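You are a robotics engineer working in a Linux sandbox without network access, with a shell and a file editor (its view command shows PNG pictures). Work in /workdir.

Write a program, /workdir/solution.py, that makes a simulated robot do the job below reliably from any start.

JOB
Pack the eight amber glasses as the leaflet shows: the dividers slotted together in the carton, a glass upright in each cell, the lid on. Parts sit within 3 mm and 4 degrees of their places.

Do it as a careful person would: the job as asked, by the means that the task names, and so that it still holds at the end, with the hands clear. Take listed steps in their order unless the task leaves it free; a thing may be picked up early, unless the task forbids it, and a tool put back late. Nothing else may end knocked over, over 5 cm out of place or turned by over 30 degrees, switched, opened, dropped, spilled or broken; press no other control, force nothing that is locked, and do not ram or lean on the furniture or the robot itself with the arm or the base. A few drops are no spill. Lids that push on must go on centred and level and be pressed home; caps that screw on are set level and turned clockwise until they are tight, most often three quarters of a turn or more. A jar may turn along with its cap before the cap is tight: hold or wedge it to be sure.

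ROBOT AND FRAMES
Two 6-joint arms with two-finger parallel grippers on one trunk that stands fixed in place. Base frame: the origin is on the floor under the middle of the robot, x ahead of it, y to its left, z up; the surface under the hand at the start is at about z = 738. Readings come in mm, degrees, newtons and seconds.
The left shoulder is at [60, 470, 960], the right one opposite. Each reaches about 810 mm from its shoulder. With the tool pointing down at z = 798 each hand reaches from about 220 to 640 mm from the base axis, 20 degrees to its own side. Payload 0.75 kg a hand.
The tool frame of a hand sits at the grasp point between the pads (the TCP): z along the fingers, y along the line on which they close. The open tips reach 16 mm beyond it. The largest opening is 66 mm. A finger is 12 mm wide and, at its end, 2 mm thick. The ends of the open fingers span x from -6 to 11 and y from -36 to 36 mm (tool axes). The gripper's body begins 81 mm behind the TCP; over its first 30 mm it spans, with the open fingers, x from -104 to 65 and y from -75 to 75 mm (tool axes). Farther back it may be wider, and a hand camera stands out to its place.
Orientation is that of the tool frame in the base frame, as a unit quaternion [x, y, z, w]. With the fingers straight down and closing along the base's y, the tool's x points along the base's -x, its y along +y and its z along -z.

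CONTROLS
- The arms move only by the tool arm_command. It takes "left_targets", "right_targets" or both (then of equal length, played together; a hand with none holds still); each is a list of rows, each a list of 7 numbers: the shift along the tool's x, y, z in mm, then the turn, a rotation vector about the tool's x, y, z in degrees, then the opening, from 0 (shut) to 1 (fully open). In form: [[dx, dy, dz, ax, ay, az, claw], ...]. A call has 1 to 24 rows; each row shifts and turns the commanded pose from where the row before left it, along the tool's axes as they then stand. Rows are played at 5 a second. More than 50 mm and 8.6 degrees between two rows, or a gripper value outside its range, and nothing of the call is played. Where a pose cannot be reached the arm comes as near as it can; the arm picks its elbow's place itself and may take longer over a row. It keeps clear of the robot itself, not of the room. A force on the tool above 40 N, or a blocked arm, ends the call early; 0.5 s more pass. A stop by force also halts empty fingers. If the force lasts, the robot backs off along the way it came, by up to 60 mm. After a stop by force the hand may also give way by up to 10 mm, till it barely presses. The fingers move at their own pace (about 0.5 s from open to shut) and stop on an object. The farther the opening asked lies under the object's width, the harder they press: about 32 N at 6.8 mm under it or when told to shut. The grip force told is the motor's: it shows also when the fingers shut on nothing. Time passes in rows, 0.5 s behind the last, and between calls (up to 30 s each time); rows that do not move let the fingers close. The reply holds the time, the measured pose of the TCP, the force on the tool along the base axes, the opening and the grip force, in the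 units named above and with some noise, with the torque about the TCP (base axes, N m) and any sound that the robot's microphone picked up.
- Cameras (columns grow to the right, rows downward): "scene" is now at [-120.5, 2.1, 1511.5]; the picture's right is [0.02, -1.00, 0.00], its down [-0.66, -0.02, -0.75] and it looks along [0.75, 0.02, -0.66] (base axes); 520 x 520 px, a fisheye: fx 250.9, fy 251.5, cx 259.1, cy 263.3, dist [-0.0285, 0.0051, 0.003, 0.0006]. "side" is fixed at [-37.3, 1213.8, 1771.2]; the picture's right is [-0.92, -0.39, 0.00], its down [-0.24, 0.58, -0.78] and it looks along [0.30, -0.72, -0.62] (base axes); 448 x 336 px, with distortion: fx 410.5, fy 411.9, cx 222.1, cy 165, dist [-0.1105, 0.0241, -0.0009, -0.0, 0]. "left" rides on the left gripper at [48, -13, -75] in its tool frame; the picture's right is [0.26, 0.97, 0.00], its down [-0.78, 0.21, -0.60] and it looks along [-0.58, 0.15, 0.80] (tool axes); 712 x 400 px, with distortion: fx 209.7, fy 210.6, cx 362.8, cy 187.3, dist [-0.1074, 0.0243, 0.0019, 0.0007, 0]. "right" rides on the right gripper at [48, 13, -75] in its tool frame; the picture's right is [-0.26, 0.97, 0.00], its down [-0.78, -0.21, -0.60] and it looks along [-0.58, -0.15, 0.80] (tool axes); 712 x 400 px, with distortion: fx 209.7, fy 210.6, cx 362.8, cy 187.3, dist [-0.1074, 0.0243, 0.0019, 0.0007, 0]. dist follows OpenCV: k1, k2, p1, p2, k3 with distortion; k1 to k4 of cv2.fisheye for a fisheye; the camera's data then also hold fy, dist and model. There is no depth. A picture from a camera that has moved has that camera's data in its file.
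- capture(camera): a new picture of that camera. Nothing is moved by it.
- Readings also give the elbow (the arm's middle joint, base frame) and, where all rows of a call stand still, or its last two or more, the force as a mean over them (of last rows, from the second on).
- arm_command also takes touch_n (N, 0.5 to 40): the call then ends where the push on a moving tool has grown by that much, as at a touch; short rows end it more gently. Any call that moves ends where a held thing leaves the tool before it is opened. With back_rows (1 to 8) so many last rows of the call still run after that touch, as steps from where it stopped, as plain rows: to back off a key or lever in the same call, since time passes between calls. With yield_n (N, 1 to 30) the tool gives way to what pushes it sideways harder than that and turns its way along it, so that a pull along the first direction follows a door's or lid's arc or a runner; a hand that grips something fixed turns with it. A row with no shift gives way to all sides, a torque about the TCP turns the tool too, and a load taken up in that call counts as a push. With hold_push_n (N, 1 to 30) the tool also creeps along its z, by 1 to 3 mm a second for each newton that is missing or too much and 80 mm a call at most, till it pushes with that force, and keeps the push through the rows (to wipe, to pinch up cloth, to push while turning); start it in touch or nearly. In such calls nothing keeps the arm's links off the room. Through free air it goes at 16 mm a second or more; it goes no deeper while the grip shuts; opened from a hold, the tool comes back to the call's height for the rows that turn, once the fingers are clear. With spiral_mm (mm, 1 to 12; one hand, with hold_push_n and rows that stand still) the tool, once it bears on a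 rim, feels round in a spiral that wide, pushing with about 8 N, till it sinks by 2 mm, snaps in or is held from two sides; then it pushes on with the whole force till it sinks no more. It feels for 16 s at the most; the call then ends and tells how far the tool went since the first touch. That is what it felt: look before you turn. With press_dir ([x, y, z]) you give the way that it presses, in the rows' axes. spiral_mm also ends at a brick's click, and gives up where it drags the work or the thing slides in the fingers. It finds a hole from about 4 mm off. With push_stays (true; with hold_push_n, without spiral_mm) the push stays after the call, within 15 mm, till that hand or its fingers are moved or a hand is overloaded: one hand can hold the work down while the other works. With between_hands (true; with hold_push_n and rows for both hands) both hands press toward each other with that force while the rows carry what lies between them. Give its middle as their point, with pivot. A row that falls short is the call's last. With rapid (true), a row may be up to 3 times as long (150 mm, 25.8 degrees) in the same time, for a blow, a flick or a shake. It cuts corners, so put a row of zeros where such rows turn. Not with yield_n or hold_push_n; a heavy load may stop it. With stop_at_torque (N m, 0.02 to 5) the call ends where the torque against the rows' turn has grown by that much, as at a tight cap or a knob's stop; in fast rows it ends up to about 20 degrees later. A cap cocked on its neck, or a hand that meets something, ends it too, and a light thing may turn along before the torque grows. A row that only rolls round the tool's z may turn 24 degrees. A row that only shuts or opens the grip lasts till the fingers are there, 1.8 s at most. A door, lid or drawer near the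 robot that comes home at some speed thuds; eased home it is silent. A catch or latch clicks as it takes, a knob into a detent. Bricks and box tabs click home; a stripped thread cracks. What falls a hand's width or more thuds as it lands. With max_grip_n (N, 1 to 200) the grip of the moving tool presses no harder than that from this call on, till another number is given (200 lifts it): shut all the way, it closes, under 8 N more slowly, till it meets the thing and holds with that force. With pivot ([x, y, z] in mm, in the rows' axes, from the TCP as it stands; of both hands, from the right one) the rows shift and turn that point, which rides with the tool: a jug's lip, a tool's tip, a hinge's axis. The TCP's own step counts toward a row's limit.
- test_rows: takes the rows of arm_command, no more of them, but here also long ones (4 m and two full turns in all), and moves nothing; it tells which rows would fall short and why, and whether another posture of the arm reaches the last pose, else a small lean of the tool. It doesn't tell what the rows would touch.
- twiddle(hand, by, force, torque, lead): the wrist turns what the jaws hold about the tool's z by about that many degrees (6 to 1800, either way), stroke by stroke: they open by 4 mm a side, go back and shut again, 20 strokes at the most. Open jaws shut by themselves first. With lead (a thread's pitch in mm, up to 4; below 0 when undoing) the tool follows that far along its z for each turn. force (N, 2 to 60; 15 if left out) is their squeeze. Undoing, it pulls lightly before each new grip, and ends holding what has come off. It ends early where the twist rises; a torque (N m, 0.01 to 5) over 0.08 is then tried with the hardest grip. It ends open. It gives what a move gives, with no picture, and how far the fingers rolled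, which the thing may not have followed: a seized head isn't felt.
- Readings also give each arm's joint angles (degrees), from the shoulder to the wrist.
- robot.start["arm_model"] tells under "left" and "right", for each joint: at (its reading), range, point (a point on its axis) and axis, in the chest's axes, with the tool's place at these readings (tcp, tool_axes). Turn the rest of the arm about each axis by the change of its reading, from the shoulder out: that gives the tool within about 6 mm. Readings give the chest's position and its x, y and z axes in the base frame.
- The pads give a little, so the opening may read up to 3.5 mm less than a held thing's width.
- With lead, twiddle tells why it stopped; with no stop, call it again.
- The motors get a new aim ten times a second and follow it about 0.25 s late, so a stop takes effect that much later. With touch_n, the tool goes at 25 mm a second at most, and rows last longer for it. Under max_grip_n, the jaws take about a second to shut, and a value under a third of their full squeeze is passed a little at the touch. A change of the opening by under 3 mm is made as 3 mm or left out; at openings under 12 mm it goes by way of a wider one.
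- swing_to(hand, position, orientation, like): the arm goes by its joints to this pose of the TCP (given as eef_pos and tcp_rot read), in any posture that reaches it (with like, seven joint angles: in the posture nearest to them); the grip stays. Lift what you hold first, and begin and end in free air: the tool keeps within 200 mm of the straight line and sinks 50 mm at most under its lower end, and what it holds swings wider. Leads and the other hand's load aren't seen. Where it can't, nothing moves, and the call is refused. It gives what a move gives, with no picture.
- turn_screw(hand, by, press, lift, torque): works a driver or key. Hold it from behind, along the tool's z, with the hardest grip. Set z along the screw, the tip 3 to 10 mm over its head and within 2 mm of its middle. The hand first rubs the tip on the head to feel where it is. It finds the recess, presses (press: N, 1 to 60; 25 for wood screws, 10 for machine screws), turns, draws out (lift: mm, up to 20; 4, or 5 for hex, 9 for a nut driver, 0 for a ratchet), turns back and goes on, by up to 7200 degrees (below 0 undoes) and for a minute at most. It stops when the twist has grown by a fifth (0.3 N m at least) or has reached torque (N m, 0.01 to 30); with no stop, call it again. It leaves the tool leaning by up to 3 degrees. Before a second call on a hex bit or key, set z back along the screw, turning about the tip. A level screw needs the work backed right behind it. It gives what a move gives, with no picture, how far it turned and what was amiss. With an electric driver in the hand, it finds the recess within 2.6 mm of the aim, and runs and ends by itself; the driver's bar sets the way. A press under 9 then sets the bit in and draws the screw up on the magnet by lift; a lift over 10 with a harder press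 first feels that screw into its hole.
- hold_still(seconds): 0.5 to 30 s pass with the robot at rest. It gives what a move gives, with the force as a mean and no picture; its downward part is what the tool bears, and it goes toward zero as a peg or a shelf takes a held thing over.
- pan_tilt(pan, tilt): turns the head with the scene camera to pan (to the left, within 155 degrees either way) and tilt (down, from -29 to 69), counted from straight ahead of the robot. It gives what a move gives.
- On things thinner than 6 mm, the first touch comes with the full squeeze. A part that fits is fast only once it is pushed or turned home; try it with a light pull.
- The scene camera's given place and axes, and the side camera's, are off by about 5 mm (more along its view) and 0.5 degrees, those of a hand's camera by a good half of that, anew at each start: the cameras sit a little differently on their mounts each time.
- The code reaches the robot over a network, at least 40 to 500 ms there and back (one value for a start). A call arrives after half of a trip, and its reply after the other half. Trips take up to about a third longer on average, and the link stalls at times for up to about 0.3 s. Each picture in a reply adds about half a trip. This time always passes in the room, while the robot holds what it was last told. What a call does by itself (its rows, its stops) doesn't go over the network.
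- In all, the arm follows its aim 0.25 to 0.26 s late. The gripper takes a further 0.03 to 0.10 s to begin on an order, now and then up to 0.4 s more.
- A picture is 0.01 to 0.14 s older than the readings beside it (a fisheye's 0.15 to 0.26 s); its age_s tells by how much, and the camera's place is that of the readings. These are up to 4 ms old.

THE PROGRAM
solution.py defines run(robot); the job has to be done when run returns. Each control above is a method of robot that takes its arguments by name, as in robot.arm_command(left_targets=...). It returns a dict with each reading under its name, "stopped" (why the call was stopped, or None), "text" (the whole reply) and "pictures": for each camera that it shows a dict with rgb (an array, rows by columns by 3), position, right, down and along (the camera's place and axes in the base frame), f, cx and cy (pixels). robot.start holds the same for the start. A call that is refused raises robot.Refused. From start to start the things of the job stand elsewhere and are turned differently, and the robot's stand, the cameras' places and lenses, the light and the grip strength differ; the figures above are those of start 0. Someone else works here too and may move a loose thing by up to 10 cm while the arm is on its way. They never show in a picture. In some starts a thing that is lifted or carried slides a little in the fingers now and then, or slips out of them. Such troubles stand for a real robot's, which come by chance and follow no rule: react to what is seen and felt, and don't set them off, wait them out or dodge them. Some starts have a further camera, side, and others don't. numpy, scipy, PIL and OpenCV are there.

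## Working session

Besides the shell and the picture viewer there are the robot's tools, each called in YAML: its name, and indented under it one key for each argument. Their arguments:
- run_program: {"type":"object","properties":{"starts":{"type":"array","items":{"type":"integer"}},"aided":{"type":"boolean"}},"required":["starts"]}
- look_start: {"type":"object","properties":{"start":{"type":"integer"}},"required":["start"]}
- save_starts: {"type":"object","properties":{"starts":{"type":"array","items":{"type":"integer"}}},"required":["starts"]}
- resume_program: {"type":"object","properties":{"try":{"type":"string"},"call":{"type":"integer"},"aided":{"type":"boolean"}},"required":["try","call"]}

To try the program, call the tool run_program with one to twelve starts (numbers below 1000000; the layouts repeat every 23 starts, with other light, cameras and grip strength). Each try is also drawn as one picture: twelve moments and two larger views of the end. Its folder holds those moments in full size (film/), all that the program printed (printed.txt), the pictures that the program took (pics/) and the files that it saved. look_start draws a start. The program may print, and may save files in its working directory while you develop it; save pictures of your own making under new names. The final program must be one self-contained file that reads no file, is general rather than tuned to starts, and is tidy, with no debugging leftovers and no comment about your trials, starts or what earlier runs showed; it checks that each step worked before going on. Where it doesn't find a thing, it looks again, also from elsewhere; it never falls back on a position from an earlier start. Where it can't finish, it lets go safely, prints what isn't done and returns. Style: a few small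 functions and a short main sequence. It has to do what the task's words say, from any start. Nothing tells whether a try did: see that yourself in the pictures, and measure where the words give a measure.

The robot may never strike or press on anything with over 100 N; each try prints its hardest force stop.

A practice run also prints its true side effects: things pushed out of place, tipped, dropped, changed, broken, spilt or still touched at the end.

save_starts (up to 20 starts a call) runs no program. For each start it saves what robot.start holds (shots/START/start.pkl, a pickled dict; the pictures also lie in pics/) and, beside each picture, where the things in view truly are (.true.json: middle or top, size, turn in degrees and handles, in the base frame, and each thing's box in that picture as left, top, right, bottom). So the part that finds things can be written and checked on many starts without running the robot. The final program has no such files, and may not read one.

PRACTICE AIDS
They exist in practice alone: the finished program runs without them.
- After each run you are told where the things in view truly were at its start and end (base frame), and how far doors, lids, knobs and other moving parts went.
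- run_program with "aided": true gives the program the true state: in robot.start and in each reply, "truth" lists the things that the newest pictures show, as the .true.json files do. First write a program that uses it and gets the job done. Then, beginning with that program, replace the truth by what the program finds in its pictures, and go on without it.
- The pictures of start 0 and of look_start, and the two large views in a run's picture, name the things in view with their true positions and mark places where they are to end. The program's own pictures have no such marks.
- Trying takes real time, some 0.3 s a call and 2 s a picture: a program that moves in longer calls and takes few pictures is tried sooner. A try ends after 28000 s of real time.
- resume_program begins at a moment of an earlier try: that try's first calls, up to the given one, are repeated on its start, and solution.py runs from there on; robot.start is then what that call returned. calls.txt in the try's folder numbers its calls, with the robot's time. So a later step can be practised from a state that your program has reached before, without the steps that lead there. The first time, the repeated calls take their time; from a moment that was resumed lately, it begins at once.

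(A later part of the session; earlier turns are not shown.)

run_program:
  starts: [275,276,277,279,281,282,286,288,292,294,295,296]
  aided: true

```text
start 275: the program ran to its end; ended at 1650 s after 746 calls; force stops 0; side effects: none; picture: runs/031_start275/film.png
truly, at the start (base frame, mm): glassware carton middle [544.0, -146.0, 762.0], turned 88.0 degrees; long divider middle [574.0, -449.0, 766.0], turned 1.0 degrees; short divider middle [573.0, -353.0, 766.0], turned 1.0 degrees; short divider middle [573.0, -385.0, 766.0], turned 1.0 degrees; short divider middle [574.0, -417.0, 766.0], turned 1.0 degrees; amber glass middle [570.0, 41.0, 772.0], turned 132.0 degrees; amber glass middle [352.0, 40.0, 772.0], turned 91.0 degrees; amber glass middle [699.0, 107.0, 772.0], turned -148.0 degrees; amber glass middle [487.0, 54.0, 772.0], turned -74.0 degrees; amber glass middle [610.0, 236.0, 772.0], turned -103.0 degrees; amber glass middle [474.0, 190.0, 772.0], turned 8.0 degrees; amber glass middle [315.0, -139.0, 772.0], turned -61.0 degrees; amber glass middle [680.0, -194.0, 772.0], turned 174.0 degrees; carton lid middle [566.0, -569.0, 777.0], turned -8.0 degrees; arrow block middle [481.0, 326.0, 761.0], turned -87.0 degrees; slotted block middle [574.0, -401.0, 743.0], turned 1.0 degrees
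truly, at the end (base frame, mm): glassware carton middle [383.0, -94.0, 762.0], turned 0.0 degrees; long divider middle [383.0, -94.0, 762.0], turned 0.0 degrees; short divider middle [383.0, -94.0, 762.0], turned 90.0 degrees; short divider middle [323.0, -94.0, 762.0], turned 90.0 degrees; short divider middle [443.0, -94.0, 762.0], turned 90.0 degrees; amber glass middle [353.0, -63.0, 776.0], turned -48.0 degrees; amber glass middle [292.0, -125.0, 776.0], turned 72.0 degrees; amber glass middle [293.0, -64.0, 776.0], turned -162.0 degrees; amber glass middle [412.0, -123.0, 776.0], turned -54.0 degrees; amber glass middle [475.0, -125.0, 776.0], turned -77.0 degrees; amber glass middle [353.0, -124.0, 776.0], turned 15.0 degrees; amber glass middle [414.0, -63.0, 776.0], turned -83.0 degrees; amber glass middle [474.0, -65.0, 776.0], turned -126.0 degrees; carton lid middle [384.0, -95.0, 805.0], turned 0.0 degrees; letter f block middle [483.0, 406.0, 761.0], turned -94.0 degrees; letter o block middle [484.0, 486.0, 761.0], turned -93.0 degrees
Trying again: the left arm was stopped: stopped in row 5 (left hand): the held thing left the tool; the commanded pose is now the measured one.
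Trying again: the left arm was stopped: stopped in row 6 (left hand): the held thing left the tool; the commanded pose is now the measured one.
Trying again: the left arm was stopped: stopped in row 4 (left hand): the held thing left the tool; the commanded pose is now the measured one.
Trying again: a glass was out of reach.
Trying again: a glass was out of reach.
The glasses are packed.

start 276: the program ran to its end; ended at 1193 s after 555 calls; force stops 0; side effects: none; picture: runs/031_start276/film.png
truly, at the start (base frame, mm): glassware carton middle [524.0, -47.0, 764.0], turned 43.0 degrees; long divider middle [499.0, -314.0, 768.0], turned -7.0 degrees; short divider middle [510.0, -219.0, 768.0], turned -7.0 degrees; short divider middle [507.0, -251.0, 768.0], turned -7.0 degrees; short divider middle [503.0, -282.0, 768.0], turned -7.0 degrees; amber glass middle [485.0, 138.0, 774.0], turned 116.0 degrees; amber glass middle [330.0, 23.0, 774.0], turned -141.0 degrees; amber glass middle [607.0, 210.0, 774.0], turned -29.0 degrees; amber glass middle [745.0, 312.0, 774.0], turned 116.0 degrees; amber glass middle [626.0, 137.0, 774.0], turned -178.0 degrees; amber glass middle [489.0, 318.0, 774.0], turned -159.0 degrees; amber glass middle [398.0, 318.0, 774.0], turned 17.0 degrees; amber glass middle [635.0, 302.0, 774.0], turned -64.0 degrees; carton lid middle [499.0, -464.0, 779.0], turned -178.0 degrees; letter o block middle [449.0, 618.0, 763.0], turned -93.0 degrees; sign base middle [483.0, 858.0, 823.0], turned -91.0 degrees
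truly, at the end (base frame, mm): glassware carton middle [377.0, -93.0, 764.0], turned 1.0 degrees; long divider middle [378.0, -93.0, 764.0], turned 1.0 degrees; short divider middle [377.0, -94.0, 764.0], turned 91.0 degrees; short divider middle [438.0, -93.0, 764.0], turned 91.0 degrees; short divider middle [318.0, -94.0, 764.0], turned 90.0 degrees; amber glass middle [467.0, -63.0, 778.0], turned 76.0 degrees; amber glass middle [287.0, -124.0, 778.0], turned -150.0 degrees; amber glass middle [347.0, -123.0, 778.0], turned -58.0 degrees; amber glass middle [286.0, -65.0, 778.0], turned 81.0 degrees; amber glass middle [407.0, -122.0, 778.0], turned -167.0 degrees; amber glass middle [407.0, -62.0, 778.0], turned 142.0 degrees; amber glass middle [346.0, -63.0, 778.0], turned -22.0 degrees; amber glass middle [466.0, -123.0, 778.0], turned -34.0 degrees; carton lid middle [378.0, -92.0, 807.0], turned -179.0 degrees; arrow block middle [446.0, 458.0, 763.0], turned -87.0 degrees; letter f block middle [447.0, 538.0, 763.0], turned -94.0 degrees
Trying again: a glass was out of reach.
Trying again: a glass was out of reach.
The glasses are packed.

start 277: the program ran to its end; ended at 1383 s after 584 calls; force stops 0; side effects: none; picture: runs/031_start277/film.png
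truly, at the start (base frame, mm): glassware carton middle [423.0, -113.0, 760.0], turned 30.0 degrees; long divider middle [614.0, -373.0, 764.0], turned -2.0 degrees; short divider middle [617.0, -277.0, 764.0], turned -2.0 degrees; short divider middle [616.0, -309.0, 764.0], turned -2.0 degrees; short divider middle [615.0, -341.0, 764.0], turned -2.0 degrees; amber glass middle [647.0, -51.0, 770.0], turned -177.0 degrees; amber glass middle [643.0, 296.0, 770.0], turned 158.0 degrees; amber glass middle [615.0, 123.0, 770.0], turned -139.0 degrees; amber glass middle [466.0, 239.0, 770.0], turned 114.0 degrees; amber glass middle [394.0, 149.0, 770.0], turned -8.0 degrees; amber glass middle [447.0, 77.0, 770.0], turned -177.0 degrees; amber glass middle [616.0, -149.0, 770.0], turned -52.0 degrees; amber glass middle [579.0, 234.0, 770.0], turned 1.0 degrees; carton lid middle [687.0, -498.0, 775.0], turned -2.0 degrees; sign base middle [474.0, 768.0, 819.0], turned -87.0 degrees; letter o block middle [457.0, 527.0, 759.0], turned -88.0 degrees
truly, at the end (base frame, mm): glassware carton middle [426.0, -113.0, 760.0], turned 30.0 degrees; long divider middle [425.0, -113.0, 760.0], turned 31.0 degrees; short divider middle [425.0, -113.0, 760.0], turned 120.0 degrees; short divider middle [374.0, -144.0, 760.0], turned 121.0 degrees; short divider middle [477.0, -82.0, 760.0], turned 121.0 degrees; amber glass middle [331.0, -133.0, 774.0], turned 165.0 degrees; amber glass middle [467.0, -123.0, 774.0], turned 176.0 degrees; amber glass middle [519.0, -92.0, 774.0], turned 161.0 degrees; amber glass middle [385.0, -103.0, 774.0], turned -48.0 degrees; amber glass middle [362.0, -183.0, 774.0], turned 124.0 degrees; amber glass middle [488.0, -42.0,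 774.0], turned -8.0 degrees; amber glass middle [414.0, -154.0, 774.0], turned 31.0 degrees; carton lid middle [426.0, -112.0, 803.0], turned 30.0 degrees; letter f block middle [461.0, 447.0, 759.0], turned -90.0 degrees; letter o block middle [457.0, 527.0, 759.0], turned -88.0 degrees; arrow block middle [465.0, 367.0, 759.0], turned -82.0 degrees
Trying again: a part is not where it should be.
Trying again: a glass was out of reach.
Trying again: a glass was out of reach.
The glasses are packed.

start 279: the program ran to its end; ended at 1504 s after 596 calls; force stops 0; side effects: none; picture: runs/031_start279/film.png
truly, at the start (base frame, mm): glassware carton middle [500.0, -50.0, 770.0], turned -96.0 degrees; long divider middle [502.0, -376.0, 774.0], turned -3.0 degrees; short divider middle [507.0, -280.0, 774.0], turned -3.0 degrees; short divider middle [505.0, -312.0, 774.0], turned -3.0 degrees; short divider middle [504.0, -344.0, 774.0], turned -3.0 degrees; amber glass middle [614.0, -43.0, 780.0], turned 88.0 degrees; amber glass middle [540.0, 186.0, 780.0], turned 125.0 degrees; amber glass middle [663.0, 25.0, 780.0], turned 81.0 degrees; amber glass middle [664.0, 142.0, 780.0], turned -92.0 degrees; amber glass middle [673.0, -170.0, 780.0], turned 138.0 degrees; amber glass middle [424.0, 369.0, 780.0], turned -74.0 degrees; amber glass middle [372.0, -109.0, 780.0], turned 108.0 degrees; amber glass middle [566.0, 293.0, 780.0], turned 29.0 degrees; carton lid middle [539.0, -564.0, 785.0], turned -82.0 degrees; slotted block middle [505.0, -328.0, 751.0], turned -3.0 degrees; arrow block middle [508.0, 413.0, 769.0], turned -92.0 degrees
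truly, at the end (base frame, mm): glassware carton middle [314.0, -30.0, 770.0], turned -90.0 degrees; long divider middle [313.0, -30.0, 770.0], turned 90.0 degrees; short divider middle [314.0, -30.0, 770.0], turned 0.0 degrees; short divider middle [313.0, 30.0, 770.0], turned 0.0 degrees; short divider middle [313.0, -91.0, 770.0], turned 0.0 degrees; amber glass middle [284.0, -59.0, 784.0], turned -3.0 degrees; amber glass middle [343.0, 0.0, 784.0], turned 105.0 degrees; amber glass middle [284.0, 62.0, 784.0], turned 128.0 degrees; amber glass middle [344.0, -120.0, 784.0], turned -122.0 degrees; amber glass middle [343.0, -59.0, 784.0], turned 78.0 degrees; amber glass middle [345.0, 60.0, 784.0], turned -125.0 degrees; amber glass middle [283.0, 1.0, 784.0], turned -166.0 degrees; amber glass middle [283.0, -119.0, 784.0], turned -26.0 degrees; carton lid middle [315.0, -31.0, 813.0], turned 90.0 degrees; arrow block middle [508.0, 413.0, 769.0], turned -92.0 degrees; letter f block middle [517.0, 493.0, 769.0], turned -99.0 degrees
Trying again: a part is not where it should be.
Trying again: the right arm was stopped: stopped in row 4 (right hand): the held thing left the tool; the commanded pose is now the measured one.
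Trying again: a glass was out of reach.
The glasses are packed.

start 281: the program ran to its end; ended at 1176 s after 557 calls; force stops 0; side effects: none; picture: runs/031_start281/film.png
truly, at the start (base frame, mm): glassware carton middle [553.0, -176.0, 769.0], turned 8.0 degrees; long divider middle [538.0, -429.0, 773.0], turned -1.0 degrees; short divider middle [540.0, -333.0, 773.0], turned -1.0 degrees; short divider middle [539.0, -365.0, 773.0], turned -1.0 degrees; short divider middle [538.0, -397.0, 773.0], turned -1.0 degrees; amber glass middle [422.0, 1.0, 779.0], turned 150.0 degrees; amber glass middle [317.0, 33.0, 779.0], turned -153.0 degrees; amber glass middle [425.0, 197.0, 779.0], turned 92.0 degrees; amber glass middle [552.0, 46.0, 779.0], turned -18.0 degrees; amber glass middle [568.0, 152.0, 779.0], turned 104.0 degrees; amber glass middle [654.0, 190.0, 779.0], turned 153.0 degrees; amber glass middle [644.0, 47.0, 779.0], turned 160.0 degrees; amber glass middle [728.0, 244.0, 779.0], turned 85.0 degrees; carton lid middle [521.0, -595.0, 784.0], turned 37.0 degrees; arrow block middle [485.0, 330.0, 768.0], turned -87.0 degrees; letter f block middle [488.0, 410.0, 768.0], turned -95.0 degrees
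truly, at the end (base frame, mm): glassware carton middle [450.0, -211.0, 769.0], turned -21.0 degrees; long divider middle [451.0, -211.0, 769.0], turned -21.0 degrees; short divider middle [451.0, -211.0, 769.0], turned 76.0 degrees; short divider middle [507.0, -233.0, 769.0], turned 66.0 degrees; short divider middle [395.0, -190.0, 769.0], turned 72.0 degrees; amber glass middle [437.0, -164.0, 783.0], turned 126.0 degrees; amber glass middle [483.0, -192.0, 783.0], turned 177.0 degrees; amber glass middle [545.0, -214.0, 783.0], turned 133.0 degrees; amber glass middle [525.0, -269.0, 783.0], turned -130.0 degrees; amber glass middle [355.0, -206.0, 783.0], turned 74.0 degrees; amber glass middle [468.0, -249.0, 783.0], turned 153.0 degrees; amber glass middle [377.0, -150.0, 783.0], turned 117.0 degrees; amber glass middle [411.0, -228.0, 783.0], turned 55.0 degrees; carton lid middle [354.0, 168.0, 784.0], turned 89.0 degrees; letter f block middle [488.0, 410.0, 768.0], turned -95.0 degrees; letter o block middle [490.0, 490.0, 768.0], turned -93.0 degrees
Trying again: a glass was out of reach.
Trying again: a glass was out of reach.
Trying again: a part is not where it should be.
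Trying again: no arm can reach a part or its place.
Trying again: no arm can reach a part or its place.
Trying again: no arm can reach a part or its place.
Stopping: no arm can reach a part or its place.
Not done: the lid.

start 282: the program ran to its end; ended at 1197 s after 574 calls; force stops 0; side effects: none; picture: runs/031_start282/film.png
truly, at the start (base frame, mm): glassware carton middle [483.0, -11.0, 775.0], turned -90.0 degrees; long divider middle [471.0, -288.0, 779.0], turned -2.0 degrees; short divider middle [474.0, -192.0, 779.0], turned -2.0 degrees; short divider middle [473.0, -224.0, 779.0], turned -2.0 degrees; short divider middle [472.0, -256.0, 779.0], turned -2.0 degrees; amber glass middle [339.0, -54.0, 785.0], turned 68.0 degrees; amber glass middle [706.0, 318.0, 785.0], turned -124.0 degrees; amber glass middle [322.0, 263.0, 785.0], turned -78.0 degrees; amber glass middle [454.0, 160.0, 785.0], turned -13.0 degrees; amber glass middle [575.0, 191.0, 785.0], turned 39.0 degrees; amber glass middle [678.0, 126.0, 785.0], turned 31.0 degrees; amber glass middle [607.0, -36.0, 785.0], turned -52.0 degrees; amber glass middle [386.0, 335.0, 785.0], turned -33.0 degrees; carton lid middle [529.0, -468.0, 790.0], turned -153.0 degrees; slotted block middle [472.0, -240.0, 756.0], turned -2.0 degrees; arrow block middle [430.0, 489.0, 774.0], turned -85.0 degrees
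truly, at the end (base frame, mm): glassware carton middle [313.0, -59.0, 775.0], turned -90.0 degrees; long divider middle [313.0, -59.0, 775.0], turned 90.0 degrees; short divider middle [313.0, -119.0, 775.0], turned 1.0 degrees; short divider middle [313.0, 1.0, 775.0], turned 1.0 degrees; short divider middle [313.0, -59.0, 775.0], turned 0.0 degrees; amber glass middle [282.0, -151.0, 789.0], turned 109.0 degrees; amber glass middle [342.0, -149.0, 789.0], turned -174.0 degrees; amber glass middle [281.0, -28.0, 789.0], turned -77.0 degrees; amber glass middle [341.0, -28.0, 789.0], turned -23.0 degrees; amber glass middle [343.0, -89.0, 789.0], turned 10.0 degrees; amber glass middle [281.0, 32.0, 789.0], turned 25.0 degrees; amber glass middle [343.0, 31.0, 789.0], turned 18.0 degrees; amber glass middle [281.0, -88.0, 789.0], turned -73.0 degrees; carton lid middle [313.0, -60.0, 818.0], turned -90.0 degrees; arrow block middle [430.0, 489.0, 774.0], turned -85.0 degrees; letter f block middle [429.0, 569.0, 774.0], turned -93.0 degrees
Trying again: a glass was out of reach.
Trying again: a glass was out of reach.
The glasses are packed.

start 286: the program ran to its end; ended at 1192 s after 543 calls; force stops 0; side effects: none; picture: runs/031_start286/film.png
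truly, at the start (base frame, mm): glassware carton middle [431.0, -88.0, 761.0], turned -8.0 degrees; long divider middle [525.0, -335.0, 765.0], turned 4.0 degrees; short divider middle [519.0, -239.0, 765.0], turned 4.0 degrees; short divider middle [521.0, -271.0, 765.0], turned 4.0 degrees; short divider middle [523.0, -303.0, 765.0], turned 4.0 degrees; amber glass middle [638.0, 45.0, 772.0], turned -18.0 degrees; amber glass middle [567.0, 139.0, 772.0], turned -140.0 degrees; amber glass middle [467.0, 160.0, 772.0], turned -82.0 degrees; amber glass middle [493.0, 84.0, 772.0], turned 128.0 degrees; amber glass middle [583.0, 239.0, 772.0], turned 19.0 degrees; amber glass middle [655.0, 166.0, 772.0], turned 133.0 degrees; amber glass middle [644.0, -95.0, 772.0], turned 95.0 degrees; amber glass middle [406.0, 313.0, 772.0], turned -14.0 degrees; carton lid middle [619.0, -503.0, 776.0], turned -158.0 degrees; arrow block middle [477.0, 426.0, 760.0], turned -85.0 degrees; letter f block middle [476.0, 506.0, 760.0], turned -92.0 degrees
truly, at the end (base frame, mm): glassware carton middle [317.0, -64.0, 761.0], turned 90.0 degrees; long divider middle [317.0, -66.0, 761.0], turned 90.0 degrees; short divider middle [317.0, -65.0, 762.0], turned 1.0 degrees; short divider middle [317.0, -5.0, 762.0], turned 1.0 degrees; short divider middle [317.0, -126.0, 761.0], turned 1.0 degrees; amber glass middle [286.0, 25.0, 776.0], turned 43.0 degrees; amber glass middle [347.0, -94.0, 776.0], turned -150.0 degrees; amber glass middle [287.0, -154.0, 776.0], turned -72.0 degrees; amber glass middle [345.0, 27.0, 776.0], turned 109.0 degrees; amber glass middle [348.0, -34.0, 776.0], turned -12.0 degrees; amber glass middle [347.0, -153.0, 776.0], turned 92.0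 degrees; amber glass middle [286.0, -33.0, 776.0], turned 15.0 degrees; amber glass middle [286.0, -94.0, 776.0], turned 11.0 degrees; carton lid middle [318.0, -65.0, 804.0], turned -90.0 degrees; arrow block middle [477.0, 426.0, 760.0], turned -85.0 degrees; letter f block middle [476.0, 506.0, 760.0], turned -92.0 degrees
Trying again: a glass was out of reach.
The glasses are packed.

start 288: the program ran to its end; ended at 1694 s after 691 calls; force stops 0; side effects: none; picture: runs/031_start288/film.png
truly, at the start (base frame, mm): glassware carton middle [508.0, -178.0, 760.0], turned -174.0 degrees; long divider middle [449.0, -429.0, 764.0], turned 6.0 degrees; short divider middle [439.0, -333.0, 764.0], turned 6.0 degrees; short divider middle [442.0, -365.0, 764.0], turned 6.0 degrees; short divider middle [446.0, -397.0, 764.0], turned 6.0 degrees; amber glass middle [566.0, 193.0, 770.0], turned 28.0 degrees; amber glass middle [345.0, 300.0, 770.0], turned -151.0 degrees; amber glass middle [508.0, 284.0, 770.0], turned -171.0 degrees; amber glass middle [714.0, 161.0, 770.0], turned 165.0 degrees; amber glass middle [490.0, 113.0, 770.0], turned -99.0 degrees; amber glass middle [296.0, 12.0, 770.0], turned 91.0 degrees; amber glass middle [442.0, 215.0, 770.0], turned 11.0 degrees; amber glass middle [368.0, -60.0, 770.0], turned 48.0 degrees; carton lid middle [530.0, -575.0, 775.0], turned 162.0 degrees; slotted block middle [444.0, -381.0, 741.0], turned 6.0 degrees; arrow block middle [415.0, 366.0, 759.0], turned -84.0 degrees
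truly, at the end (base frame, mm): glassware carton middle [298.0, -141.0, 760.0], turned -119.0 degrees; long divider middle [297.0, -142.0, 760.0], turned 62.0 degrees; short divider middle [297.0, -142.0, 760.0], turned -32.0 degrees; short divider middle [325.0, -89.0, 760.0], turned -38.0 degrees; short divider middle [268.0, -195.0, 760.0], turned -28.0 degrees; amber glass middle [311.0, -181.0, 774.0], turned -60.0 degrees; amber glass middle [286.0, -100.0, 774.0], turned 175.0 degrees; amber glass middle [332.0, -135.0, 774.0], turned 107.0 degrees; amber glass middle [318.0, -47.0, 774.0], turned 124.0 degrees; amber glass middle [282.0, -234.0, 774.0], turned -177.0 degrees; amber glass middle [363.0, -80.0, 777.0], turned 27.0 degrees; amber glass middle [229.0, -205.0, 774.0], turned 23.0 degrees; amber glass middle [258.0, -153.0, 774.0], turned -20.0 degrees; carton lid middle [383.0, 169.0, 775.0], turned -151.0 degrees; letter f block middle [413.0, 446.0, 759.0], turned -92.0 degrees; letter o block middle [411.0, 526.0, 759.0], turned -90.0 degrees
Trying again: a glass was out of reach.
Trying again: a glass was out of reach.
Trying again: a part is not where it should be.
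Trying again: no arm can reach a part or its place.
Trying again: no arm can reach a part or its place.
Trying again: no arm can reach a part or its place.
Stopping: no arm can reach a part or its place.
Not done: the lid.

start 292: the program ran to its end; ended at 1665 s after 686 calls; force stops 0; side effects: none; picture: runs/031_start292/film.png
truly, at the start (base frame, mm): glassware carton middle [426.0, 14.0, 774.0], turned 8.0 degrees; long divider middle [612.0, -297.0, 778.0], turned 9.0 degrees; short divider middle [596.0, -203.0, 778.0], turned 9.0 degrees; short divider middle [602.0, -234.0, 778.0], turned 9.0 degrees; short divider middle [607.0, -266.0, 778.0], turned 9.0 degrees; amber glass middle [714.0, -122.0, 784.0], turned 117.0 degrees; amber glass middle [453.0, 321.0, 784.0], turned 174.0 degrees; amber glass middle [325.0, 174.0, 784.0], turned 66.0 degrees; amber glass middle [526.0, 295.0, 784.0], turned 143.0 degrees; amber glass middle [629.0, 194.0, 784.0], turned -158.0 degrees; amber glass middle [651.0, 336.0, 784.0], turned -92.0 degrees; amber glass middle [609.0, -89.0, 784.0], turned 78.0 degrees; amber glass middle [320.0, 305.0, 784.0], turned -43.0 degrees; carton lid middle [469.0, -457.0, 789.0], turned 5.0 degrees; arrow block middle [423.0, 458.0, 773.0], turned -80.0 degrees; letter u block middle [532.0, 468.0, 773.0], turned -89.0 degrees
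truly, at the end (base frame, mm): glassware carton middle [315.0, -64.0, 774.0], turned 91.0 degrees; long divider middle [315.0, -64.0, 774.0], turned 91.0 degrees; short divider middle [313.0, -3.0, 774.0], turned 1.0 degrees; short divider middle [316.0, -124.0, 774.0], turned 1.0 degrees; short divider middle [315.0, -63.0, 774.0], turned 0.0 degrees; amber glass middle [283.0, 26.0, 788.0], turned -173.0 degrees; amber glass middle [344.0, 28.0, 788.0], turned 134.0 degrees; amber glass middle [285.0, -154.0, 788.0], turned 105.0 degrees; amber glass middle [343.0, -33.0, 788.0], turned 124.0 degrees; amber glass middle [346.0, -154.0, 788.0], turned -166.0 degrees; amber glass middle [345.0, -93.0, 788.0], turned -138.0 degrees; amber glass middle [284.0, -35.0, 788.0], turned 7.0 degrees; amber glass middle [285.0, -95.0, 788.0], turned -82.0 degrees; carton lid middle [315.0, -63.0, 817.0], turned 91.0 degrees; arrow block middle [423.0, 458.0, 773.0], turned -80.0 degrees; letter f block middle [415.0, 538.0, 773.0], turned -88.0 degrees
Trying again: a glass was out of reach.
Trying again: the right arm was stopped: stopped in row 7 (right hand): the held thing left the tool; the commanded pose is now the measured one.
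The glasses are packed.

start 294: the program ran to its end; ended at 1284 s after 620 calls; force stops 0; side effects: none; picture: runs/031_start294/film.png
truly, at the start (base frame, mm): glassware carton middle [407.0, -84.0, 762.0], turned -163.0 degrees; long divider middle [535.0, -315.0, 766.0], turned -4.0 degrees; short divider middle [541.0, -219.0, 766.0], turned -4.0 degrees; short divider middle [539.0, -251.0, 766.0], turned -4.0 degrees; short divider middle [537.0, -283.0, 766.0], turned -4.0 degrees; amber glass middle [456.0, 187.0, 772.0], turned 95.0 degrees; amber glass middle [547.0, 234.0, 772.0], turned -155.0 degrees; amber glass middle [730.0, 305.0, 772.0], turned 91.0 degrees; amber glass middle [689.0, -73.0, 772.0], turned 135.0 degrees; amber glass middle [650.0, 307.0, 772.0], turned 99.0 degrees; amber glass middle [516.0, 390.0, 772.0], turned -163.0 degrees; amber glass middle [349.0, 296.0, 772.0], turned 94.0 degrees; amber glass middle [584.0, 91.0, 772.0], turned -159.0 degrees; carton lid middle [599.0, -496.0, 777.0], turned 174.0 degrees; arrow block middle [454.0, 459.0, 761.0], turned -84.0 degrees; letter u block middle [564.0, 461.0, 761.0], turned -93.0 degrees
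truly, at the end (base frame, mm): glassware carton middle [408.0, -82.0, 762.0], turned -164.0 degrees; long divider middle [409.0, -82.0, 762.0], turned 16.0 degrees; short divider middle [467.0, -65.0, 762.0], turned 107.0 degrees; short divider middle [351.0, -99.0, 762.0], turned 107.0 degrees; short divider middle [409.0, -82.0, 762.0], turned 106.0 degrees; amber glass middle [485.0, -27.0, 776.0], turned 52.0 degrees; amber glass middle [330.0, -136.0, 776.0], turned 152.0 degrees; amber glass middle [444.0, -104.0, 776.0], turned 58.0 degrees; amber glass middle [313.0, -80.0, 776.0], turned 106.0 degrees; amber glass middle [389.0, -119.0, 776.0], turned 64.0 degrees; amber glass middle [428.0, -44.0, 776.0], turned 154.0 degrees; amber glass middle [371.0, -61.0, 776.0], turned 131.0 degrees; amber glass middle [504.0, -84.0, 776.0], turned 179.0 degrees; carton lid middle [409.0, -81.0, 805.0], turned -164.0 degrees; arrow block middle [454.0, 459.0, 761.0], turned -84.0 degrees; letter f block middle [452.0, 539.0, 761.0], turned -92.0 degrees
Trying again: a glass was out of reach.
The glasses are packed.

start 295: the program ran to its end; ended at 1588 s after 710 calls; force stops 0; side effects: sign u2 tipped; sign u2 was pushed out of place; picture: runs/031_start295/film.png
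truly, at the start (base frame, mm): glassware carton middle [489.0, -92.0, 777.0], turned -170.0 degrees; long divider middle [479.0, -329.0, 781.0], turned -13.0 degrees; short divider middle [500.0, -236.0, 781.0], turned -13.0 degrees; short divider middle [493.0, -267.0, 781.0], turned -13.0 degrees; short divider middle [486.0, -298.0, 781.0], turned -13.0 degrees; amber glass middle [755.0, 299.0, 787.0], turned -77.0 degrees; amber glass middle [454.0, 145.0, 787.0], turned -33.0 degrees; amber glass middle [380.0, 99.0, 787.0], turned -154.0 degrees; amber glass middle [391.0, 242.0, 787.0], turned 59.0 degrees; amber glass middle [618.0, 241.0, 787.0], turned -13.0 degrees; amber glass middle [311.0, 252.0, 787.0], turned -17.0 degrees; amber glass middle [534.0, 236.0, 787.0], turned 175.0 degrees; amber glass middle [529.0, 109.0, 787.0], turned 55.0 degrees; carton lid middle [667.0, -522.0, 792.0], turned 28.0 degrees; slotted block middle [489.0, -283.0, 758.0], turned -13.0 degrees; letter o block middle [463.0, 579.0, 776.0], turned -92.0 degrees
truly, at the end (base frame, mm): glassware carton middle [313.0, -87.0, 777.0], turned -89.0 degrees; long divider middle [314.0, -87.0, 777.0], turned 91.0 degrees; short divider middle [313.0, -87.0, 777.0], turned 0.0 degrees; short divider middle [313.0, -27.0, 777.0], turned 1.0 degrees; short divider middle [314.0, -146.0, 777.0], turned 1.0 degrees; amber glass middle [280.0, 3.0, 791.0], turned -52.0 degrees; amber glass middle [284.0, -177.0, 791.0], turned -112.0 degrees; amber glass middle [342.0, 4.0, 791.0], turned 176.0 degrees; amber glass middle [283.0, -118.0, 791.0], turned -11.0 degrees; amber glass middle [344.0, -117.0, 791.0], turned -46.0 degrees; amber glass middle [283.0, -58.0, 791.0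], turned -41.0 degrees; amber glass middle [344.0, -178.0, 791.0], turned -157.0 degrees; amber glass middle [342.0, -56.0, 791.0], turned 45.0 degrees; carton lid middle [314.0, -88.0, 820.0], turned 91.0 degrees; arrow block middle [449.0, 421.0, 776.0], turned -108.0 degrees; letter f block middle [462.0, 499.0, 776.0], turned -93.0 degrees
Trying again: a part is not where it should be.
Trying again: a glass was out of reach.
Trying again: a glass was out of reach.
Trying again: a glass was out of reach.
The glasses are packed.

start 296: the program ran to its end; ended at 1212 s after 566 calls; force stops 0; side effects: none; picture: runs/031_start296/film.png
truly, at the start (base frame, mm): glassware carton middle [486.0, -33.0, 774.0], turned -85.0 degrees; long divider middle [585.0, -304.0, 778.0], turned -12.0 degrees; short divider middle [605.0, -210.0, 778.0], turned -12.0 degrees; short divider middle [598.0, -241.0, 778.0], turned -12.0 degrees; short divider middle [592.0, -272.0, 778.0], turned -12.0 degrees; amber glass middle [610.0, 19.0, 784.0], turned 106.0 degrees; amber glass middle [418.0, 267.0, 784.0], turned -6.0 degrees; amber glass middle [551.0, 168.0, 784.0], turned 163.0 degrees; amber glass middle [610.0, 244.0, 784.0], turned 100.0 degrees; amber glass middle [328.0, 46.0, 784.0], turned -141.0 degrees; amber glass middle [636.0, 385.0, 784.0], turned -26.0 degrees; amber glass middle [629.0, -80.0, 784.0], turned 140.0 degrees; amber glass middle [303.0, 137.0, 784.0], turned -19.0 degrees; carton lid middle [628.0, -493.0, 789.0], turned 26.0 degrees; arrow block middle [422.0, 483.0, 773.0], turned -84.0 degrees; letter u block middle [532.0, 485.0, 773.0], turned -93.0 degrees
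truly, at the end (base frame, mm): glassware carton middle [370.0, -89.0, 774.0], turned -179.0 degrees; long divider middle [371.0, -89.0, 774.0], turned 1.0 degrees; short divider middle [370.0, -90.0, 774.0], turned 91.0 degrees; short divider middle [311.0, -91.0, 774.0], turned 91.0 degrees; short divider middle [430.0, -89.0, 774.0], turned 91.0 degrees; amber glass middle [339.0, -60.0, 788.0], turned -35.0 degrees; amber glass middle [341.0, -119.0, 788.0], turned 134.0 degrees; amber glass middle [462.0, -118.0, 788.0], turned 123.0 degrees; amber glass middle [280.0, -121.0, 788.0], turned -161.0 degrees; amber glass middle [400.0, -119.0, 788.0], turned -115.0 degrees; amber glass middle [400.0, -59.0, 788.0], turned -169.0 degrees; amber glass middle [461.0, -57.0, 788.0], turned -39.0 degrees; carton lid middle [372.0, -88.0, 817.0], turned 1.0 degrees; arrow block middle [422.0, 483.0, 773.0], turned -84.0 degrees; letter f block middle [421.0, 563.0, 773.0], turned -92.0 degrees; letter o block middle [419.0, 643.0, 773.0], turned -90.0 degrees
Trying again: a part is not where it should be.
Trying again: a glass was out of reach.
Trying again: a glass was out of reach.
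The glasses are packed.
```

```bash
cd /workdir; ls runs | tail -15; grep -E "CARRY|TROUBLE|HOOK|INSPECT" runs/031_start281/log.txt | cut -c1-220 | tail -60
```

```text
030_start271
030_start272
030_start273
031_start275
031_start276
031_start277
031_start279
031_start281
031_start282
031_start286
031_start288
031_start292
031_start294
031_start295
031_start296
[15|5] INSPECT 
[16|6] == CARRY carton right cost 1.0 slant 0 [559.3 -171.6] [390 -105.]
[38|13] == CARRY long right cost 1.4 slant 0 [541.8 -424.4] [391.5 -105.7]
[80|29] INSPECT l[-.3 0].0=[1 .3]0
[81|30] == CARRY short right cost 2.2 slant 10 [543.3 -327.1] [389.2 -105.5]
[113|43] == CARRY short right cost 2.2 slant 10 [542.6 -359.8] [447.2 -123.2]
[149|56] == CARRY short right cost 1.7 slant 10 [541 -392.5] [331.2 -92.3]
[189|72] INSPECT l[.1 .4]-.1=[-1.2 .7]0 s[-1.4 .9]1.1=[-1.4 1.4]1 s[-1.7 .4]-.3=[-1.1 0]0 s[-1.8 .4]-.2=[-1.2 .7]0
[190|73] == CARRY glass right cost 3.3 slant 44 [560.5 52.3] [466.6 -159.7]
[219|84] == CARRY glass left cost 3.1 slant 44 [658.4 198.8] [408.7 -144.2]
[248|95] == CARRY glass left cost 2.6 slant 36 [727.4 253.8] [350 -128.8]
[281|106] == CARRY glass left cost 1.7 slant 20 [566.4 160.5] [291.8 -113.6]
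[313|117] == CARRY glass left cost 3.4 slant 44 [421.6 203.4] [480.9 -100.2]
[342|128] == CARRY glass right cost 1.3 slant 10 [315.6 37] [422.7 -85.2]
[371|139] == CARRY glass right cost 1.5 slant 10 [421.5 6.7] [364.7 -70.1]
[402|150] HOOK None [643.1 54.9 739.4 0 0 0] 715.8175206045391
[402|150] == CARRY lid right cost 1.7 slant 25 [527.4 -589.1] [355 120.]
[422|155] TROUBLE a glass was out of reach
[427|156] HOOK [-84.3 70.7 0] [642.8 55.4 739.3 0 0 0] 715.3584860990744
[427|156] == CARRY lid left cost 1.3 slant 20 [358 119.1] [574.8 112.5]
[440|159] == CARRY lid left cost .9 slant 20 [507.6 168.5] [350 175.]
[451|162] TROUBLE a glass was out of reach
[459|165] == CARRY glass left cost 1.8 slant 20 [575.6 112.1] [306.2 -54.8]
[501|179] INSPECT l[-.9 .2]-.0=[-1.2 .7]0 s[-1.2 .3]1.2=[-1.4 1.6]1 s[-.7 -.1].2=[-1.1 -.1]0 s[-.6 .1]1.0=[-1 -.3]1 g[-.1 .4]=[.4 -.2] g[-.2 -.2]=[.5 -.4] g[-.2 -.5]=[.4 .5] g[-.4 -.1]=[-.5 .4] g[-.5 -.2]=[-.7 1.2] g[.2 
[503|181] == CARRY lid left cost 2.8 slant 40 [351 175.] [385.7 -106.3]
[516|185] TROUBLE a part is not where it should be
[529|189] TROUBLE no arm can reach a part or its place
[533|190] TROUBLE no arm can reach a part or its place
[536|191] TROUBLE no arm can reach a part or its place
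[539|192] TROUBLE no arm can reach a part or its place
[541|192] == CARRY lid left cost 2.3 slant 44 [225.5 451.8] [350 175.]
```

```bash
cd /workdir; grep -E "CARRY|TROUBLE|HOOK|INSPECT" runs/031_start288/log.txt | cut -c1-220 | tail -50; wc -l src/*.py
```

```text
[15|5] INSPECT 
[16|6] == CARRY glass left cost 1.3 slant 20 [375.1 -52.8] [350 175.]
[35|12] == CARRY carton right cost .8 slant 0 [512.5 -170.3] [375 -90.]
[57|19] == CARRY long right cost 1.3 slant 0 [459 -420.8] [375 -90.4]
[97|35] INSPECT l[.2 -.2]-.0=[0 0.]1
[98|36] == CARRY short right cost 2.5 slant 10 [446.7 -326.6] [375.5 -90.4]
[131|49] == CARRY short right cost 2.4 slant 10 [451.1 -358.6] [405.8 -38.1]
[164|62] == CARRY short right cost 1.9 slant 10 [454.8 -390.3] [346.5 -142.1]
[213|80] INSPECT l[.4 -.2].2=[1.4 -.4]1 s[1.1 0].5=[1.3 -1]1 s[.5 .8].5=[1.4 .3]1 s[1 -.7]-.1=[.5 -.9]0
[214|81] == CARRY glass left cost 3.2 slant 44 [494.1 120.6] [357.6 -183.1]
[247|94] == CARRY glass left cost 2.6 slant 36 [570.2 202.5] [387.5 -131.2]
[276|105] == CARRY glass left cost 2.3 slant 28 [509.4 293.1] [417.5 -79.5]
[305|116] == CARRY glass right cost 1.5 slant 10 [299.7 16.6] [447.7 -27.8]
[332|127] == CARRY glass left cost 2.4 slant 28 [443.9 222.4] [306.2 -153.3]
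[361|138] == CARRY glass left cost 1.9 slant 20 [352.5 174.5] [335.7 -101.5]
[389|149] == CARRY glass left cost 1.7 slant 10 [346.4 307] [365.8 -49.5]
[419|160] HOOK None [717.8 171.9 730.1 0 0 0] 722.427120874309
[419|160] == CARRY lid right cost 10.2 slant 45 [541.7 -567.8] [355 165.]
[439|165] TROUBLE a glass was out of reach
[444|166] HOOK [-108.3 19.1 0] [717.8 171.9 730 0 0 0] 722.4196650205711
[444|166] == CARRY lid left cost 1.5 slant 20 [356.7 166.2] [630.3 187.3]
[458|169] == CARRY lid left cost .8 slant 20 [543.2 203.7] [385 175.]
[469|172] TROUBLE a glass was out of reach
[477|175] == CARRY glass left cost 1.9 slant 20 [631.9 188.3] [395.8 2.4]
[516|189] INSPECT l[1.3 -.3].2=[1.4 -.4]1 s[1.2 -.7].5=[1.3 -1]1 s[.6 1.3].4=[.5 -.2]1 s[.9 .2]-.2=[.5 -.9]0 g[-.3 1]=[0 -.4] g[.7 .4]=[.3 -.3] g[.3 1]=[.6 .4] g[-1.1 1.7]=[-1.4 1.4] g[-.3 .8]=[0 .4] g[-.6 2.2]=[-.8 1.8]
[517|190] == CARRY glass right cost 1.9 slant 0 [334.2 -102] [336.2 -101.8]
[536|197] == CARRY glass left cost 2.3 slant 10 [393.7 2.8] [395.8 2.2]
[566|207] INSPECT l[1.5 -.2].2=[.5 -.9]1 s[1.2 -.7].5=[1.3 -1]1 s[.6 1.1].4=[.5 -.2]1 s[.9 .3]-.1=[.5 -.9]0 g[-.2 .9]=[-.5 .4] g[.8 .3]=[.3 -.3] g[.4 .9]=[-.2 -.1] g[.1 .1]=[-.3 -.3] g[-.3 .7]=[0 .4] g[-.7 -.9]=[-1 -1.8]
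[568|209] == CARRY lid left cost 8.0 slant 40 [387.2 174.9] [376.6 -90.7]
[580|213] TROUBLE a part is not where it should be
[604|223] TROUBLE no arm can reach a part or its place
[626|233] TROUBLE no arm can reach a part or its place
[648|243] TROUBLE no arm can reach a part or its place
[670|253] TROUBLE no arm can reach a part or its place
[673|253] == CARRY lid left cost 2.0 slant 39 [228.5 451.4] [385 175.]
  100 src/a_geometry.py
  161 src/b_shapes.py
   77 src/c_belief.py
  224 src/d_view.py
  184 src/e_arm.py
  195 src/f_bench.py
  180 src/g_plan.py
  171 src/h_handle.py
  164 src/i_job.py
 1456 total
```

```bash
cd /workdir; awk -F'[][|]' '$2>=500 && $2<=545' runs/031_start281/log.txt | cut -c1-260
```

```text
[501|179]  see carton 50 e79,63 l81 long 40 e70,56 [0 -.1 0 0 0 0] short 80 e83,69 [.1 0 0 0 0 0] short 66 e63,48 [0 0 0 0 0 0.] short 82 e75,59 [0 0 0 0 0 0.] glass 40 e41,29 [.1 .1 0 0 0 0] glass 36 e34,16 [0 .2 0 0 0 0] glass 29 e36,28 [.1 .3 0 0 0 0] glass
[501|179] INSPECT l[-.9 .2]-.0=[-1.2 .7]0 s[-1.2 .3]1.2=[-1.4 1.6]1 s[-.7 -.1].2=[-1.1 -.1]0 s[-.6 .1]1.0=[-1 -.3]1 g[-.1 .4]=[.4 -.2] g[-.2 -.2]=[.5 -.4] g[-.2 -.5]=[.4 .5] g[-.4 -.1]=[-.5 .4] g[-.5 -.2]=[-.7 1.2] g[.2 1.5]=[.3 .8] g[-.3 .5]=[.2 1.4] g[.2 -.2
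[503|181] == CARRY lid left cost 2.8 slant 40 [351 175.] [385.7 -106.3]
[505|182]  see c41 lid 88 e114,97 [-.8 -.2 0 0 0 -.1]
[507|183]  see c77 lid 77 e109,92 [-.4 -.1 0 0 0 0] l13
[508|183]  settle [-.4 -.5 .5]
[508|183] at [-.7 -.4 -.1 0 -.1 .4]
[509|183] grip 15.1
[516|185]  see carton SLID 0/8 e-137,-96,-96 [0 0 0 0 0 0.] lid 89/67 e211,178,177 [6.1 -.9 .3 -.5 -3.8 .1] l2
[516|185] TROUBLE a part is not where it should be
[521|186] locate carton [] 
[525|187]  see
[525|187] locate carton [1.35] [445.4 -204.6 738.7 0 0 -20.6]
[527|188]  see
[527|188] locate carton [1.46] [453.3 -204.6 738.7 0 0 -20.6]
[529|189]  see
[529|189] locate carton [1.57] [453.3 -204.6 738.8 0 0 -20.2]
[529|189] TROUBLE no arm can reach a part or its place
[533|190] TROUBLE no arm can reach a part or its place
[536|191] TROUBLE no arm can reach a part or its place
[539|192] TROUBLE no arm can reach a part or its place
[541|192] == CARRY lid left cost 2.3 slant 44 [225.5 451.8] [350 175.]
[544|193]  see lid 91 e120,103 [-.2 .3 .1 .1 .1 -.1]
[544|193] offset [.8 1.6 108.1 .2 0 -.1]
```

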